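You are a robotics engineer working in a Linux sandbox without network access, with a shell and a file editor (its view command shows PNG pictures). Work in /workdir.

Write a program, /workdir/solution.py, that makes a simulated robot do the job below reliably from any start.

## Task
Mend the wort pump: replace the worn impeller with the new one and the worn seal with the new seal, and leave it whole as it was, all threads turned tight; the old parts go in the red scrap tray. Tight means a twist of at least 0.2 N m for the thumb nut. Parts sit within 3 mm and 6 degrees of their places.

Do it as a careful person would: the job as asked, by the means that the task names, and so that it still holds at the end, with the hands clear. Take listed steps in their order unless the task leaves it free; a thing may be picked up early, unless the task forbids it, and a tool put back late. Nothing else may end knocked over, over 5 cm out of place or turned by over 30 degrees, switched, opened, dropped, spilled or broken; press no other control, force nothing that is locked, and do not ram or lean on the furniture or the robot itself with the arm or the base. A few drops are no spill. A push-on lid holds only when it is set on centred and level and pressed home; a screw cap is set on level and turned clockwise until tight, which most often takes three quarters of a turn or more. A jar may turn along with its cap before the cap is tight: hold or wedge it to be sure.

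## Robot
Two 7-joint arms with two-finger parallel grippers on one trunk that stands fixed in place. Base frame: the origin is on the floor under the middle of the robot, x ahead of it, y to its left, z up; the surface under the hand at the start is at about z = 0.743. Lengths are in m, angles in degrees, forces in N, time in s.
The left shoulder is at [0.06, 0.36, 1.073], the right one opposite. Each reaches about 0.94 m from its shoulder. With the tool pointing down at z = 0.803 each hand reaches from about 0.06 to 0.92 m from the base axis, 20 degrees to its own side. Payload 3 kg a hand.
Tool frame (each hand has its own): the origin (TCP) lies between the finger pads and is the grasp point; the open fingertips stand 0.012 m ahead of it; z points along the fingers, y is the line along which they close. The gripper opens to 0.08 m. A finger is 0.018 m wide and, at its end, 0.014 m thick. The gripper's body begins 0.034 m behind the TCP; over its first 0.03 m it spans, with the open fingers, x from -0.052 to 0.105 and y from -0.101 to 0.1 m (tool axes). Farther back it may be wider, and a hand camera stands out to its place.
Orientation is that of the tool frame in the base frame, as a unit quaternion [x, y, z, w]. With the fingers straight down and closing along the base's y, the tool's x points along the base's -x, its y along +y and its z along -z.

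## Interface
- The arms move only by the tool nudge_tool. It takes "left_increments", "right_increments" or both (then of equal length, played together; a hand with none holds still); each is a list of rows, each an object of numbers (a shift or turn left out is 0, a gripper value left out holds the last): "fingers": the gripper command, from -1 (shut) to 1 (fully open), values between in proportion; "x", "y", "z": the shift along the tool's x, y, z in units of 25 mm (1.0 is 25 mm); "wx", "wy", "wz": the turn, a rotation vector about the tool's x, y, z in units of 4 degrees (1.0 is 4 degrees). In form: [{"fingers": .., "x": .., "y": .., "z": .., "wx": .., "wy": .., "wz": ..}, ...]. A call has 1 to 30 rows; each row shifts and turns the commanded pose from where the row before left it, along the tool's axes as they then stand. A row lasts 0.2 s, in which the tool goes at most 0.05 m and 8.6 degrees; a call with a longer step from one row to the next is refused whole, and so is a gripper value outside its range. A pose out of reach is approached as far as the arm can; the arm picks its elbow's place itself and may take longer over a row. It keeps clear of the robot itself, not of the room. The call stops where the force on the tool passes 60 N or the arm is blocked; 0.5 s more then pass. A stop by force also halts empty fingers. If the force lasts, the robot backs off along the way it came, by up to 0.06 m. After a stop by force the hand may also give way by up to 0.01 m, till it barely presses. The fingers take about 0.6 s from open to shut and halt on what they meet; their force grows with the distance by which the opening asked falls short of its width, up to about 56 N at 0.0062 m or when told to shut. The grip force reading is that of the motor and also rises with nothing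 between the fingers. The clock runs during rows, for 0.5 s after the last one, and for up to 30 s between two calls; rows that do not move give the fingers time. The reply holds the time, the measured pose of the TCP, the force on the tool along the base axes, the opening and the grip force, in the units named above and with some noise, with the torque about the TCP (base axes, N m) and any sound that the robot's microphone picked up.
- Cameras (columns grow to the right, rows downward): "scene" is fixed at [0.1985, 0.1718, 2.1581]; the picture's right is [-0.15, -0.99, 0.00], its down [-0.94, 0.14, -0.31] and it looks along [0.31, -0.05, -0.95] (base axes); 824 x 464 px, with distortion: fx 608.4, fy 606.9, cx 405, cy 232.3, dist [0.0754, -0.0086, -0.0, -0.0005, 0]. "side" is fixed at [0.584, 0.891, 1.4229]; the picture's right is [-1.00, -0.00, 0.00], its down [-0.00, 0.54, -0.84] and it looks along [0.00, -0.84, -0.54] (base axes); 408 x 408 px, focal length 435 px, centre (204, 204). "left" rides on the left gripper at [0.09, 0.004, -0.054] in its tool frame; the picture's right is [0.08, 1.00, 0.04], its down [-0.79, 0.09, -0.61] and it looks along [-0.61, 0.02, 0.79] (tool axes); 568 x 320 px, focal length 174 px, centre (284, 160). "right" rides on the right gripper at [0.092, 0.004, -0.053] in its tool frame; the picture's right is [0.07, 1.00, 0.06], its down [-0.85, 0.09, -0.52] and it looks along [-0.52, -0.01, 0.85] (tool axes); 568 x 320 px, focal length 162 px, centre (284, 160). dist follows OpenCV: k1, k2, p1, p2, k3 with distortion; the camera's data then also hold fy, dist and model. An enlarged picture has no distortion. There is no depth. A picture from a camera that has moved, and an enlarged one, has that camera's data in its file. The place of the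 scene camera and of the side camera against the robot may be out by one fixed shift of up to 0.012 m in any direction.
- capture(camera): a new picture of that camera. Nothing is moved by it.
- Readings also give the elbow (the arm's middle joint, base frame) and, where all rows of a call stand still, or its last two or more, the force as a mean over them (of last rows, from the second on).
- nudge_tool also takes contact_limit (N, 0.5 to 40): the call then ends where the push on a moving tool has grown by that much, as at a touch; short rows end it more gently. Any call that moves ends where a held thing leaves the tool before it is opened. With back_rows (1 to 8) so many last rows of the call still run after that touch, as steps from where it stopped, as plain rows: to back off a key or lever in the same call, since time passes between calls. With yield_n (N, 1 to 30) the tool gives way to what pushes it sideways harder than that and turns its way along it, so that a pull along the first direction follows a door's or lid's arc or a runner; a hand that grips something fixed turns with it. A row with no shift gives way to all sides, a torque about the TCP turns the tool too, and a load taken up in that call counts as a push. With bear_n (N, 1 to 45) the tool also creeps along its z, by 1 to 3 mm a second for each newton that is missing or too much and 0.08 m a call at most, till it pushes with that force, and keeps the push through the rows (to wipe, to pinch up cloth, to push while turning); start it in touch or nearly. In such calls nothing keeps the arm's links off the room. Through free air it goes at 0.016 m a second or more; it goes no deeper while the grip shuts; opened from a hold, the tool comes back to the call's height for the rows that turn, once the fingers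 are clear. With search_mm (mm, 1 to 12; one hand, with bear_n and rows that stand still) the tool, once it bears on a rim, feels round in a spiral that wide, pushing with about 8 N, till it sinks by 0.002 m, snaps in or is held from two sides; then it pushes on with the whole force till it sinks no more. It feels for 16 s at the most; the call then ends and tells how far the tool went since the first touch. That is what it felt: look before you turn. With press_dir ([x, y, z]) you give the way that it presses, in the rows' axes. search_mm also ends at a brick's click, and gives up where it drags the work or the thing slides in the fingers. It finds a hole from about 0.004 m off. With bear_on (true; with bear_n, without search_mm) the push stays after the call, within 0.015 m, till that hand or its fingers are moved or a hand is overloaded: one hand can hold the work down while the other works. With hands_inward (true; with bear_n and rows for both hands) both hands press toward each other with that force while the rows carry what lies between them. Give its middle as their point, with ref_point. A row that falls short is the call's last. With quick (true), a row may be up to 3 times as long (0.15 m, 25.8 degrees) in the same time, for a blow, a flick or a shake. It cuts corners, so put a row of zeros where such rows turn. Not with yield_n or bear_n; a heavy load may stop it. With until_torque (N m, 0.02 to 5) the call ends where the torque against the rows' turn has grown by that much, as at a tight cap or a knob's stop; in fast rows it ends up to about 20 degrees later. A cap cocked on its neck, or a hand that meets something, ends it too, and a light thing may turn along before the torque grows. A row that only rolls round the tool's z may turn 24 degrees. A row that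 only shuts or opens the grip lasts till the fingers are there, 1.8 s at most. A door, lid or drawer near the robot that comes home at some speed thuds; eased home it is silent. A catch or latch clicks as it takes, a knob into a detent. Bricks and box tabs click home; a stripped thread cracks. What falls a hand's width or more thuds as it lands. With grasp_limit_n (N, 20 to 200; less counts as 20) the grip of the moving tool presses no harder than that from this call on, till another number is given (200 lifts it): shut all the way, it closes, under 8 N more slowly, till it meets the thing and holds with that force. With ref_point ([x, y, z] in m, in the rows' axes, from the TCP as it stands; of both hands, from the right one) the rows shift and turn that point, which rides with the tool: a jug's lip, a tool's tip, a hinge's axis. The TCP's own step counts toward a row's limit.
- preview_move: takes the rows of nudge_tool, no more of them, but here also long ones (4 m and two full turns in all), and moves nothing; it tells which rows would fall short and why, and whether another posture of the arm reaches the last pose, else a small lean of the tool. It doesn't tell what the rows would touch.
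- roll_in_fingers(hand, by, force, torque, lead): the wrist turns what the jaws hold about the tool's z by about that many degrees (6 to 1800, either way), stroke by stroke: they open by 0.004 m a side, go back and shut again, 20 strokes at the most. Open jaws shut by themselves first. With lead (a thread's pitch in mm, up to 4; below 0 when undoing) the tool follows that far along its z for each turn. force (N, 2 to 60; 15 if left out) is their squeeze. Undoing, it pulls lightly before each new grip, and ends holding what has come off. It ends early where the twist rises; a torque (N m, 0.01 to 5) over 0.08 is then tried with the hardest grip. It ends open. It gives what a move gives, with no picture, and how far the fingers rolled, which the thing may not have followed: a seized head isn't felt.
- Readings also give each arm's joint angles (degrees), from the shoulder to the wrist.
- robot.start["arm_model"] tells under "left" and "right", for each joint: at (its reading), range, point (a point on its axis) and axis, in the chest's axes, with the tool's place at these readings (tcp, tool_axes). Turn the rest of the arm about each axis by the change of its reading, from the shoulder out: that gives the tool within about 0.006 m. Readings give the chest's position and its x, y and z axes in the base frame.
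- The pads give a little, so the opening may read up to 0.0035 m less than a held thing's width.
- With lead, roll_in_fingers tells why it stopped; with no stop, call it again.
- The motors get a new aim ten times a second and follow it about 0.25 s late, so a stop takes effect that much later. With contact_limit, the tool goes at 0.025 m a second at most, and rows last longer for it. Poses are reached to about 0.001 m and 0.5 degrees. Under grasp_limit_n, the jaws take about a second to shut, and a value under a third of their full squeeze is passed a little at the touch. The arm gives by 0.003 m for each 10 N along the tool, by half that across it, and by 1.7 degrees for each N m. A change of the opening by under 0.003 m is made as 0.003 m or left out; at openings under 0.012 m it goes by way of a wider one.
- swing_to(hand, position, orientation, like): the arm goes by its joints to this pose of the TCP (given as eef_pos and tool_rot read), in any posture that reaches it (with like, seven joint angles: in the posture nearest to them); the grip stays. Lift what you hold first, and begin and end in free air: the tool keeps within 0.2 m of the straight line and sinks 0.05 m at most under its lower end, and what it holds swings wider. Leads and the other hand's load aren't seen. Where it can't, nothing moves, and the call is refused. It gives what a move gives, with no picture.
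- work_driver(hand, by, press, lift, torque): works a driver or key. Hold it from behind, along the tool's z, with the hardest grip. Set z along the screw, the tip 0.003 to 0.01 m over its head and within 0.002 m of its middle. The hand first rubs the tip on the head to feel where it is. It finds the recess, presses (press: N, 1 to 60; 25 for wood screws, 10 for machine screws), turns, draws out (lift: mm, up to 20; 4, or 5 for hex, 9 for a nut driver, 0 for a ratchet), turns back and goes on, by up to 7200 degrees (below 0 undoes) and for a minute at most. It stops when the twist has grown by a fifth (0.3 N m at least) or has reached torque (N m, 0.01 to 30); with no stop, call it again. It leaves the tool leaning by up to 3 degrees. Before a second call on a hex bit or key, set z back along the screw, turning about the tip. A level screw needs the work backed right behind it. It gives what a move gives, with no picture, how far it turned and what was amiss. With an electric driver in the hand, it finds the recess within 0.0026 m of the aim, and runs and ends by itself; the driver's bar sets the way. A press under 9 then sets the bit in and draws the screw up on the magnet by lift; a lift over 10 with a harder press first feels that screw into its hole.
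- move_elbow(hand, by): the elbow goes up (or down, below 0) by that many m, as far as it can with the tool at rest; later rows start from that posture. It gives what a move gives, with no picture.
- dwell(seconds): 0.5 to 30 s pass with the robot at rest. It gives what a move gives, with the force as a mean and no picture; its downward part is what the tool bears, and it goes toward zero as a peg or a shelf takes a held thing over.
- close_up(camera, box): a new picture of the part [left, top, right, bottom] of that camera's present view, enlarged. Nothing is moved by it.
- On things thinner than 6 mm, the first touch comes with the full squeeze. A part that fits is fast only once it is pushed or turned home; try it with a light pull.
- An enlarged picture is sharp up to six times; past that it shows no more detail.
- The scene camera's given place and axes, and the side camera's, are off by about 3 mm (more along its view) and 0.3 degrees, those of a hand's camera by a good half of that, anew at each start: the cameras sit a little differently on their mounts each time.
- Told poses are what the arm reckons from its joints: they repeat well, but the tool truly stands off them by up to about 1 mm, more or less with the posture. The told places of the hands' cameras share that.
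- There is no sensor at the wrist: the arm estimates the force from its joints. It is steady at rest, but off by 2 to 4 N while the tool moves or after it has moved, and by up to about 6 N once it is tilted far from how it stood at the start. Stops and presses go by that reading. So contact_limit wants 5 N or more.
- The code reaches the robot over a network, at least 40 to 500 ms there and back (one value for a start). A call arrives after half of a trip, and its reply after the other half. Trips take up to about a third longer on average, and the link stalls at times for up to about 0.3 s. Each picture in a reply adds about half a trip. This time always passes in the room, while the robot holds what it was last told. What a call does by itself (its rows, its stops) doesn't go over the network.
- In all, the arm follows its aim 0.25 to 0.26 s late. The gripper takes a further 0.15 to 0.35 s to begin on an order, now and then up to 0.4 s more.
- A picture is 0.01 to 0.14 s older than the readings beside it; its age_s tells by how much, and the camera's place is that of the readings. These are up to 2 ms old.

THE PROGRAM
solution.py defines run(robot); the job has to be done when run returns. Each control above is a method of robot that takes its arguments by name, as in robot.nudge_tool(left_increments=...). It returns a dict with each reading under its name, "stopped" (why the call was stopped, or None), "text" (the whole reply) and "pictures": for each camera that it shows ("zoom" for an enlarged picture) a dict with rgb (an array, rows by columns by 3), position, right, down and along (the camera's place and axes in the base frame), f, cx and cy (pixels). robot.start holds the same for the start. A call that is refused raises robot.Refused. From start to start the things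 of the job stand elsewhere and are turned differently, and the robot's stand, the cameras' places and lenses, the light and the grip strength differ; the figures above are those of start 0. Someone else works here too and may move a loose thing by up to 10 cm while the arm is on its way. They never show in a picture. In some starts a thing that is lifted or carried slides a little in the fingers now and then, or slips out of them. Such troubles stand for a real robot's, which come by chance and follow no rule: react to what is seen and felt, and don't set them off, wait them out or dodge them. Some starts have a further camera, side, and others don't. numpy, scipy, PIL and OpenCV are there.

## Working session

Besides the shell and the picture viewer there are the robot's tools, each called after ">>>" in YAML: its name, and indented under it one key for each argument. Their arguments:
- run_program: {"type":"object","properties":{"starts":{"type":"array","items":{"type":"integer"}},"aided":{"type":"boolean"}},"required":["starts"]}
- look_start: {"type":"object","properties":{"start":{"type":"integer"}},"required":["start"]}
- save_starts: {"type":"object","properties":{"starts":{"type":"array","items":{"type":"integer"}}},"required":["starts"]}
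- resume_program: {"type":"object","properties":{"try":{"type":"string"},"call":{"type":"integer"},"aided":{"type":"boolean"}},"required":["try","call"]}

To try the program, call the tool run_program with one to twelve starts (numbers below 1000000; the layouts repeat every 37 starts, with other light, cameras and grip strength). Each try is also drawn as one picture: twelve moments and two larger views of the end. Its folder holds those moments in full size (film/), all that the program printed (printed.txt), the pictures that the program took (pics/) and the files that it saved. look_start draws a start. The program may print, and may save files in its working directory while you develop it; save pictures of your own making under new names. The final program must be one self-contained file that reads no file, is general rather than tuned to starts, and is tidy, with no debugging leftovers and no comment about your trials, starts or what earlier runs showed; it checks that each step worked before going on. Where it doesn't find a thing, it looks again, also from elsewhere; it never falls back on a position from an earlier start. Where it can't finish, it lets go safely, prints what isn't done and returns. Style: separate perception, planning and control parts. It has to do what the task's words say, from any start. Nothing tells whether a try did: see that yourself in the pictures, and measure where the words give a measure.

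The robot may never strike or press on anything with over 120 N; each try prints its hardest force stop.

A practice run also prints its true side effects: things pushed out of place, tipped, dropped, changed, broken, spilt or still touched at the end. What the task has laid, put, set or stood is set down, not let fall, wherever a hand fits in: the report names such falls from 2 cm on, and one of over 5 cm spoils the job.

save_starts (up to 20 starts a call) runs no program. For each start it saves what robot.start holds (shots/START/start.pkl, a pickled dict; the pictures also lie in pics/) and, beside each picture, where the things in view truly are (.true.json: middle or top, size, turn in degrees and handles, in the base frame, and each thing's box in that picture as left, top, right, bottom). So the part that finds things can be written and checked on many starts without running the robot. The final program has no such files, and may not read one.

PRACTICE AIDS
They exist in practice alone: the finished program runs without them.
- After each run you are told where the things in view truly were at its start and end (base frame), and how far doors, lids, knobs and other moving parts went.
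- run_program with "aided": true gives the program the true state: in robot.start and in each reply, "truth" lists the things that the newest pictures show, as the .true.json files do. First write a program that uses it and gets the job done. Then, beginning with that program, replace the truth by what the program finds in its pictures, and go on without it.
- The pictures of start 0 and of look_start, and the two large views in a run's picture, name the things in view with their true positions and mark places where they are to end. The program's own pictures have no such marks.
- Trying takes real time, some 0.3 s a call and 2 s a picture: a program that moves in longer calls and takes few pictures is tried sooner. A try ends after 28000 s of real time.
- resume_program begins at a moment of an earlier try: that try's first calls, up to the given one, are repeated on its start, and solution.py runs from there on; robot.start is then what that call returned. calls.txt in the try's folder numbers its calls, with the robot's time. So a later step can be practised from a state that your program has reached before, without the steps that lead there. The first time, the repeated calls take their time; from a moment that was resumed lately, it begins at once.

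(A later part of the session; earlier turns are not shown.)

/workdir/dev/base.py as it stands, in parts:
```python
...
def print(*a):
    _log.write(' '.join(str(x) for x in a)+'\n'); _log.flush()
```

```bash
cd /workdir && cat dev/e16.py; echo ------; cat dev/e17.py; echo -----; cat dev/e20.py; echo ----; cat dev/tile.py dev/pr.sh dev/mont.py
```

```text
def u(a): return np.array([np.cos(np.radians(a)),np.sin(np.radians(a)),0])
def run(robot):
    b=Bot(robot); t0=time.time(); A=Arm(b,'left'); side=b.cap('side')
    c=np.array([0.680,0.1692,0.0]); N='worn seal'; out=-89
    A.z(0.93)
    d=out+22; yaw=d+90-180
    A.move(c+[0,0,0.94],yaw,0,fingers=0.072); A.z(0.896,step=0.004)
    A.grip(0,30); z=A.aim[2]
    A.z(z+0.011,step=0.005); A.move(A.aim+u(d)*0.006,step=0.005)
    A.grip(0.067); A.move(A.aim+u(d)*0.015,step=0.003); A.move(A.aim-u(d)*0.002); A.z(0.94); b.cap('left'); tr(b,N)
    sc=cen(b,N); d=np.degrees(np.arctan2(*(sc-c)[1::-1])); phi=130
    w=sc+u(d)*(0.029*np.cos(np.radians(phi))*0.94)+u(d+90)*0.029*np.sin(np.radians(phi))
    y2=(d+phi+90-(-90)+90)%180-90-90
    A.move([w[0],w[1],0.93],y2,fingers=0.022); A.z(0.9065,step=0.003,contact_limit=7)
    A.grip(0); A.st('wall'); A.z(0.97,step=0.01)
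    A.move([0.65,-0.09,0.97],-10); A.z(0.80,step=0.02); A.z(0.745,step=0.003,contact_limit=7); A.grip(0.02); tr(b,N); A.z(0.97)
    # new impeller
    N='new impeller'; p=cen(b,N)
    A.move([p[0],p[1],0.97],-50,fingers=0.065); A.z(0.82,step=0.02); A.z(0.743+0.0452-0.0015,step=0.004,contact_limit=7); A.grip(0); A.st('imp'); tr(b,N); A.hz(0.06)
    A.z(0.98); A.move(c+[0,0,0.98],-89); A.z(0.955,step=0.01); A.st('over'); tr(b,N); A.hz(0.06,0.03)
    b.zoom_at('side',side,c+[0,0,0.91],0.05)
    for i in range(30):
        r=A.z(A.aim[2]-0.003,step=0.0015); A.st('in'); tr(b,N)
        if r or A.force[2]>45: break
    print(short(b.last))
------
def u(a): return np.array([np.cos(np.radians(a)),np.sin(np.radians(a)),0])
def run(robot):
    b=Bot(robot); t0=time.time()
    b.rows('left',[{'z':-0.5}]*2); A=Arm(b,'left'); side=b.cap('side'); b.cap('scene')
    c=np.array([0.680,0.1692,0.0]); out=-89
    A.grip(0.058); A.z(0.97,step=0.01); tr(b,'new impeller')
    N='new seal'; sc=cen(b,N); off=np.array([0,0.029,0])
    A.move([*(sc+off)[:2],0.97],0,fingers=0.02); A.z(0.79,step=0.03); A.z(0.759+0.012+0.0012,step=0.003); A.grip(0); A.st('wall'); tr(b,N)
    A.z(0.96,step=0.02); A.move(c+off+[0,0,0.96]); A.z(0.925,step=0.01); tr(b,N); A.hz(0.07)
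    e=c-cen(b,N); A.move(A.aim+[e[0],e[1],0])
    A.z(0.9205,step=0.001,contact_limit=6); A.st('release'); tr(b,N)
    A.grip(0.012); tr(b,N); A.z(0.95,step=0.01); tr(b,N); A.hz(0.07,0.05)
    A.move(c+[0,0,0.94],-89,0,fingers=0.056); A.z(0.915,step=0.005)
    A.z(0.895,step=0.002); A.st('press'); tr(b,N); A.z(1.05)
    N='pump cover'; tr(b,N); cv=b.T[N][0]; p=cen(b,N)-u(cv['yaw'])*0.0063
    A.move([p[0],p[1],1.05],cv['yaw']-1,fingers=0.045); A.z(0.86); A.hz(0.1,0.08); A.z(0.813-0.016,step=0.005,contact_limit=7); A.grip(0); A.st('cover'); tr(b,N)
    A.z(1.02); A.move(c+[0,0,1.02],-90); A.z(0.975,step=0.01); A.st('over'); tr(b,N); A.hz(0.1,0.05)
    for i in range(12):
        r=A.z(A.aim[2]-0.004,step=0.002); A.st('in'); tr(b,N)
        if r or A.force[2]>12: break
    A.z(A.pos[2]); A.grip(0.045); A.z(1.03); tr(b,N); A.hz(0.1,0.1)
    # one nut
    N='thumb nut'; b.cap('scene'); tr(b,N)
    A.move([0.47,0.26,1.03],0); A.z(0.83); A.hz(0.06,0.05); A.z(0.743+0.0433-0.004,step=0.005); A.grip(0,40); A.st('nut'); A.hz(0.04)
    A.z(1.02); A.move([0.6793,0.2232,1.02],90); A.z(0.957,step=0.01); A.st('over'); A.hz(0.04,0.03);  tr(b,N)
    for i in range(8):
        r=A.z(A.aim[2]-0.003,step=0.0015); A.st('in')
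        if r or A.force[2]>7: break
    tr(b,N);A.hz(0.04,0.03)
-----
def run(robot):
    b=Bot(robot); t0=time.time()
    b.grip('left',0.038); b.rows('left',[{'z':-0.5}]); A=Arm(b,'left'); N='thumb nut'
    def nut(): t=max(b.T[N],key=lambda t:t['centre'][2]); print('      ',t['centre'],t['yaw'],short(b.last))
    A.move([0.6793,0.2224,0.94],75); A.grip(0,40)
    for i in range(4):
        r=A.move(None,-165,turn=22.5,until_torque=0.3); A.st('turned %.0f'%A.yaw); nut()
        if r: break
        A.grip(0.038); A.z(0.975); A.move(None,75,turn=23.5); A.z(0.94,step=0.012); A.grip(0,40)
    A.grip(0)
    for i in range(16):
        A.move(None,A.yaw-(2 if i<10 else 5),hold=2); R=A.rot; A.st('cmd %.1f is %.1f'%(A.yaw,np.degrees(np.arctan2(-R[0,1],R[1,1])))); nut()
----
import sys,cv2,numpy as np,os
# tile.py out cols width files...
out,cols,w=sys.argv[1],int(sys.argv[2]),int(sys.argv[3])
ims=[]
for f in sys.argv[4:]:
    im=cv2.imread(f); im=cv2.resize(im,(w,int(im.shape[0]*w/im.shape[1])),interpolation=cv2.INTER_AREA if w<im.shape[1] else cv2.INTER_CUBIC)
    cv2.putText(im,os.path.basename(f)[:-4],(3,14),0,0.5,(0,255,255),1); ims.append(im)
rows=[]
for i in range(0,len(ims),cols):
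    r=ims[i:i+cols]; h=max(x.shape[0] for x in r)
    r=[np.pad(x,((0,h-x.shape[0]),(0,0),(0,0))) for x in r]+[np.zeros((h,w,3),np.uint8)]*(cols-len(r))
    rows.append(np.hstack(r))
cv2.imwrite(out,np.vstack(rows))
r=${1:-$(ls -d runs/* | tail -1)}; echo $r; cat $r/log.txt | sed 's/ e=\[[^]]*\]//; s/\[0.063, 0.063, 0.005\]//; s/\[0.048, 0.048, 0.045\]//; s/stop=None//; s/stopped in row//; s/(left hand)://; s/   */ /g' | cut -c1-190
import pickle,cv2,numpy as np
for k in range(0,37,9):
    ims=[]
    for s in range(k,min(k+9,37)):
        d=pickle.load(open(f'shots/{s}/start.pkl','rb'))
        im=d['pictures']['scene']['rgb'][:,:,::-1].copy()
        im=cv2.resize(im,(824,464))[:400,80:740].copy()
        cv2.putText(im,str(s),(5,25),0,1,(0,255,255),2)
        ims.append(im)
    while len(ims)<9: ims.append(ims[0]*0)
    cv2.imwrite(f'view/scenes{k//9}.png',np.vstack([np.hstack(ims[i:i+3]) for i in (0,3,6)]))
```

View /workdir/start0/pics/000_scene.png

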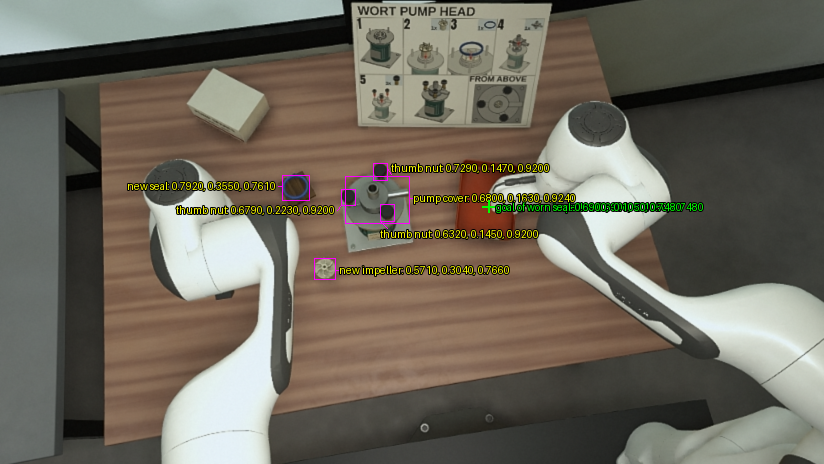

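View /workdir/start0/pics/000_side.png

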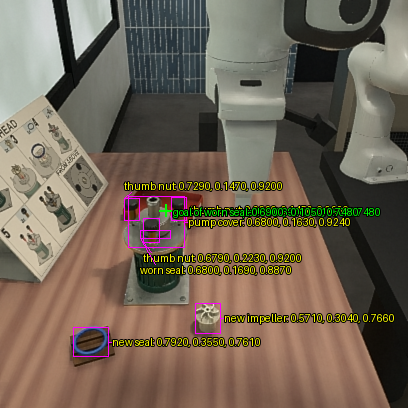

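```bash
cd /workdir && ls runs/025_start0/pics runs/024_start0/pics runs/005_start0/pics runs/023_start0/pics | grep -v json; python3 dev/tile.py view/a.png 4 400 runs/025_start0/pics/*zoom*.png runs/024_start0/pics/*zoom*.png
```

```text
runs/005_start0/pics:
000_left.png
000_right.png
000_scene.png
000_side.png
053_zoom.png
058_left.png
059_zoom.png
067_left.png
105_zoom.png
109_left.png
110_zoom.png
118_left.png
157_zoom.png
162_left.png
163_zoom.png
170_left.png

runs/023_start0/pics:
261_left.png
262_zoom.png
265_left.png
266_zoom.png
269_left.png
270_zoom.png

runs/024_start0/pics:
246_side.png
258_left.png
273_left.png
274_zoom.png
278_left.png
279_zoom.png
280_zoom.png

runs/025_start0/pics:
309_side.png
310_scene.png
320_left.png
321_zoom.png
326_left.png
327_zoom.png
335_left.png
336_zoom.png
342_left.png
343_zoom.png
359_left.png
360_zoom.png
361_scene.png
364_left.png
365_zoom.png
368_left.png
369_zoom.png
373_left.png
374_zoom.png
381_left.png
382_zoom.png
```

View /workdir/view/a.png

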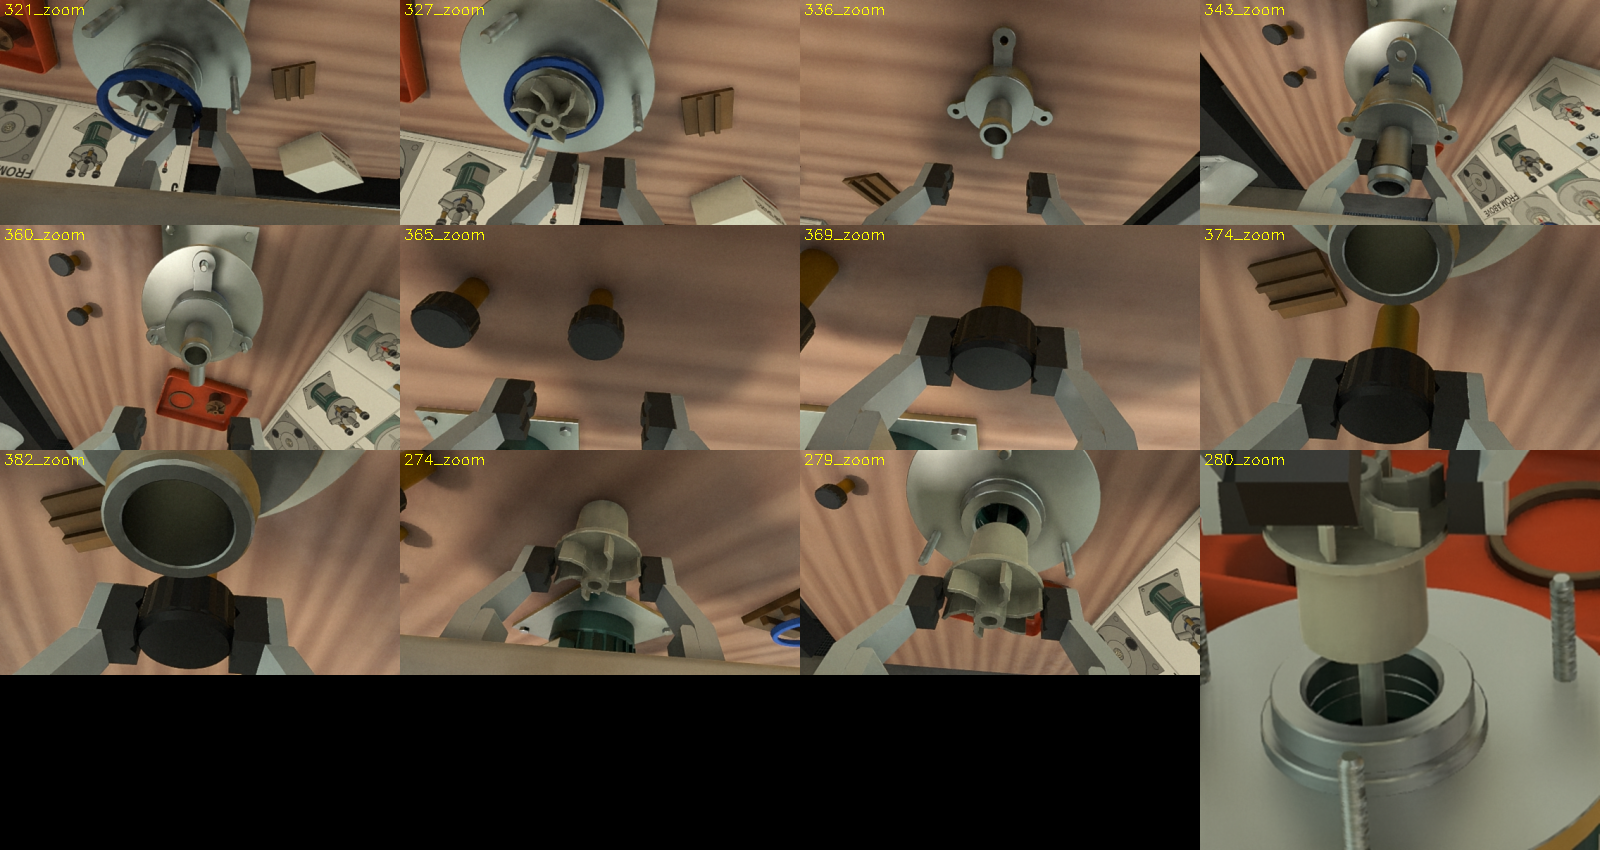

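View /workdir/view/scenes1.png

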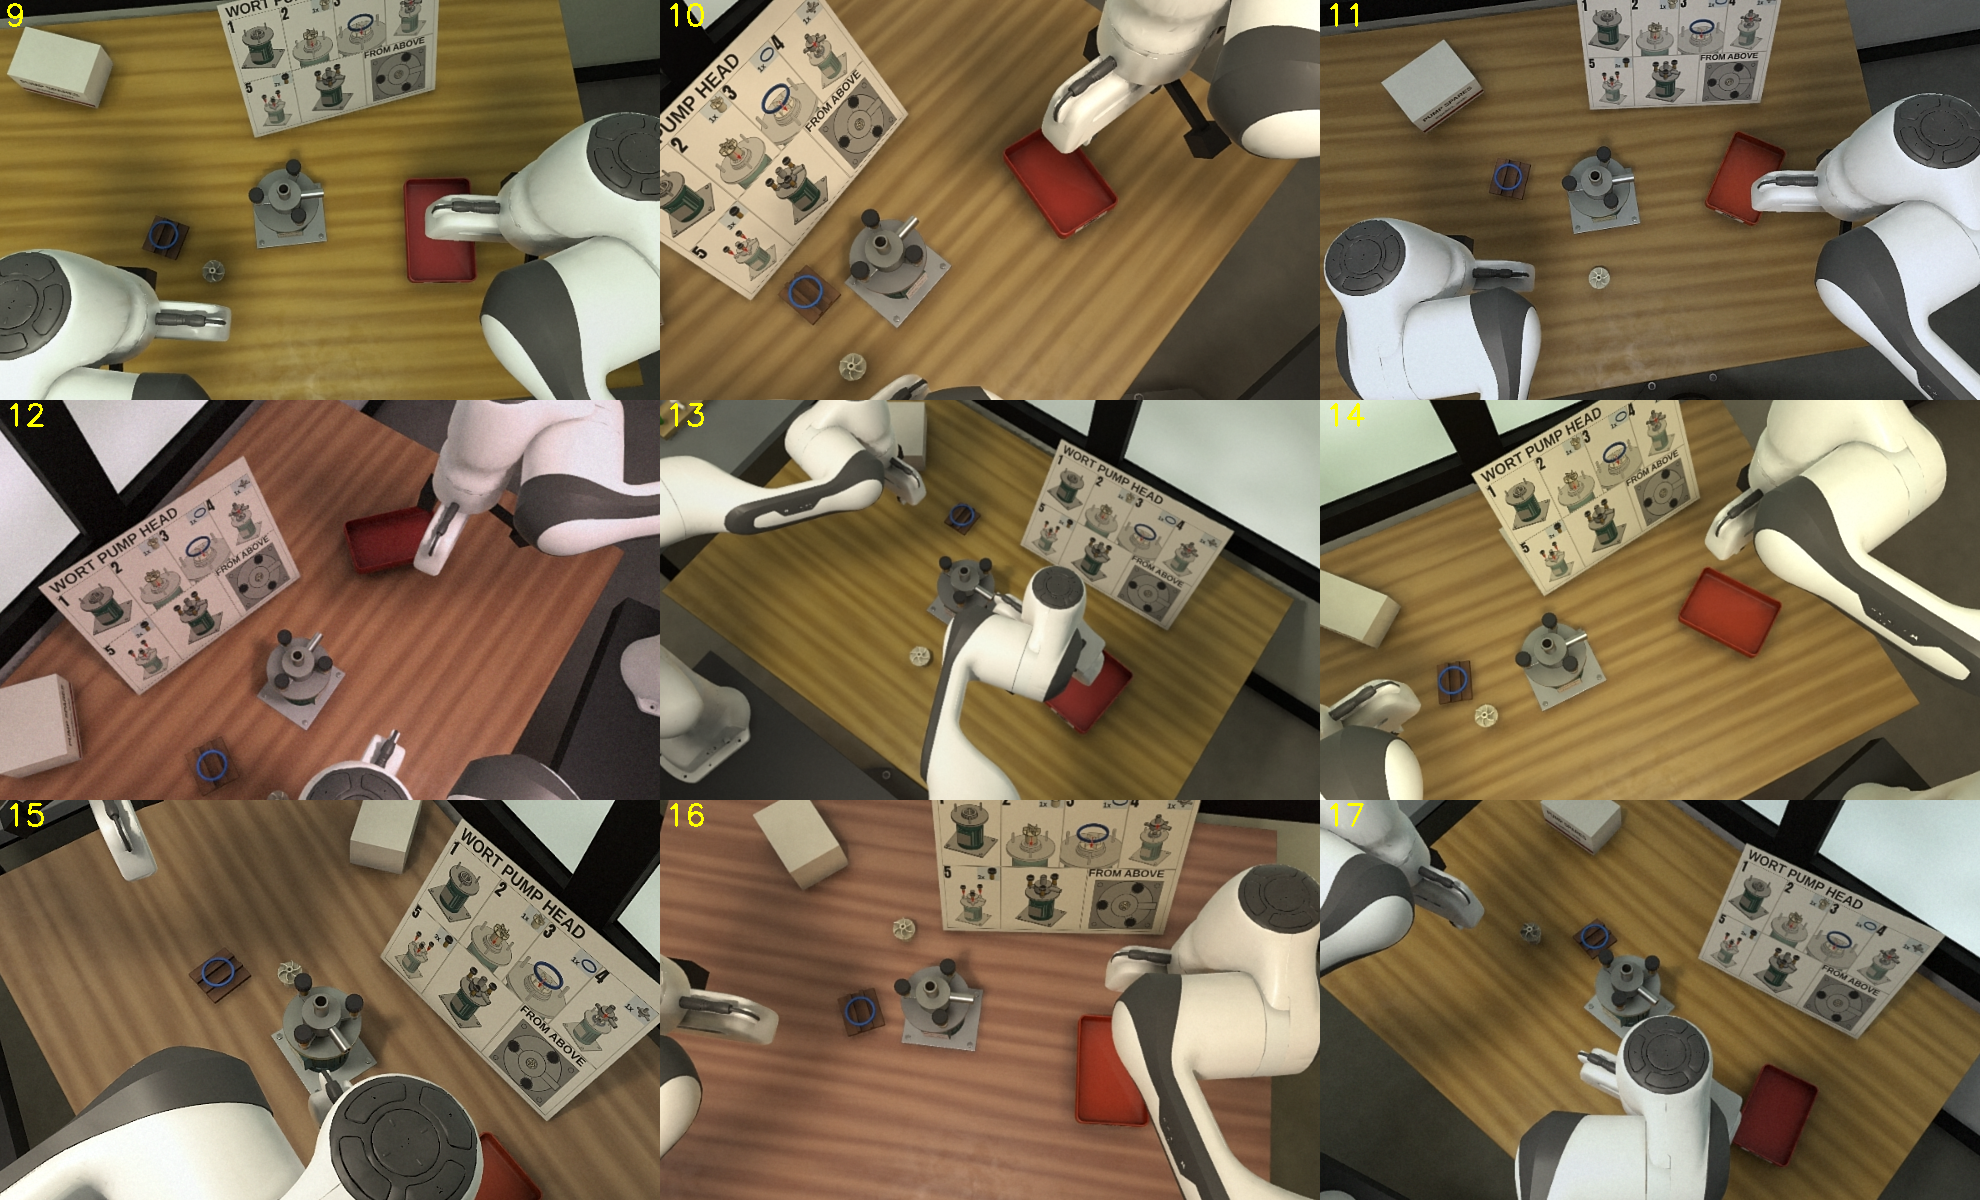

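```bash
cd /workdir && cat runs/025_start0/pics/365_zoom.json; echo; cat runs/025_start0/pics/364_left.json; echo; python3 -c "
import pickle,cv2
d=pickle.load(open('shots/0/start.pkl','rb'))
print({k:v for k,v in d['pictures']['left'].items() if k!='rgb'})
print(d['arm_model']['left'].keys(), d['arm_model']['left']['point'][:2], d['arm_model']['left']['range'], d['arm_model']['right']['range'])
print([k for k in d])
print(cv2.imread('runs/025_start0/pics/365_zoom.png').shape)
"; cat dev/e8.py | head -60; python3 dev/tile.py view/a.png 3 568 shots/0/pics/000_left.png shots/12/pics/000_right.png shots/20/pics/000_left.png $(ls runs/007_start0/pics/*zoom.png runs/006_start0/pics/*zoom.png | head -4) runs/023_start0/pics/26[26]_zoom.png
```

```text
{"position": [0.3809, 0.2637, 0.8844], "right": [-0.0882, 0.9954, -0.0385], "down": [0.785, 0.0932, 0.6124], "along": [0.6132, 0.0238, -0.7896], "f": 366.1, "cx": 301.9, "cy": 143.2, "age_s": 0.079}
{"position": [0.3811, 0.2635, 0.8843], "right": [-0.0885, 0.9954, -0.0383], "down": [0.7854, 0.0934, 0.6119], "along": [0.6126, 0.0241, -0.79], "f": 173.9, "cx": 284.0, "cy": 160.0, "age_s": 0.083}
{'position': array([0.443 , 0.4248, 1.2059]), 'right': array([-0.0846,  0.9955, -0.0425]), 'down': array([0.7861, 0.0929, 0.611 ]), 'along': array([ 0.6123,  0.0183, -0.7904]), 'f': 173.9, 'cx': 284.0, 'cy': 160.0, 'age_s': 0.075}
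dict_keys(['at', 'range', 'point', 'axis', 'slides', 'tcp', 'tool_axes']) [[0.06, 0.36, 0.0], [0.06, 0.36, 0.0]] [[-164.0, 164.0], [-99.0, 99.0], [-164.0, 164.0], [6.0, 174.0], [-164.0, 164.0], [-33.0, 179.0], [-209.0, 119.0]] [[-164.0, 164.0], [-99.0, 99.0], [-164.0, 164.0], [6.0, 174.0], [-164.0, 164.0], [-33.0, 179.0], [-209.0, 119.0]]
['stopped', 'text', 'clock', 'left_eef_pos', 'left_tool_rot', 'left_ft_force', 'left_torque', 'left_width', 'left_gripper_force', 'left_joint angles', 'left_elbow', 'right_eef_pos', 'right_tool_rot', 'right_ft_force', 'right_torque', 'right_width', 'right_gripper_force', 'right_joint angles', 'right_elbow', 'chest position', 'chest axes', 'pictures', 'arm_model']
(320, 568, 3)
def run(robot):
    b=Bot(robot); t0=time.time()
    H='left'
    side=b.cap('side'); scene=b.cap('scene')
    b.move('right',[0.4,-0.45,1.15],None)
    c=np.array([0.680,0.1692,0.0])
    def hz(r=0.05,dz=0.01):
        p=b.cap(H); b.zoom_at(H,p,b.pose(H)[0]-[0,0,dz],r)
    R=down(-90)
    b.move(H,c+[0,0,0.95],R,fingers=fw(0.06))
    b.move(H,c+[0,0,0.9065],R,step=0.003,contact_limit=8); b.st(H,'at imp')
    b.rows(H,[{'fingers':-1}],grasp_limit_n=30); b.st(H,'grip'); hz()
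    for i in range(4):
        b.rows(H,[{'z':-0.04}]*3+[{'x':0}]*2); b.st(H,'pull'); tr(b,'worn impeller')
    b.move(H,c+[0,0,0.97],R,step=0.004); b.st(H,'up'); hz(); tr(b,'worn impeller')
    b.move(H,[0.73,-0.09,0.97],down(-106)); b.move(H,[0.73,-0.1,0.82],down(-106))
    b.move(H,[0.73,-0.1,0.77],down(-106),step=0.002,contact_limit=8); b.st(H)
    b.grip(H,0.06); b.move(H,[0.73,-0.1,0.96],down(-106))
    b.move(H,c+[0,0,0.95],R,fingers=fw(0.074))
    b.move(H,c+[0,0,0.8915],R,step=0.002,contact_limit=8); b.st(H,'at seal')
    b.rows(H,[{'fingers':-1}],grasp_limit_n=40); b.st(H,'grip')
    for i in range(12):
        b.rows(H,[{'z':-0.08}]*2+[{'x':0}]*2); b.st(H,'pull'); tr(b,'worn seal')
        if b.last['stopped']: break
    hz(); b.zoom_at('side',side,c+[0,0,0.91],0.06)
```

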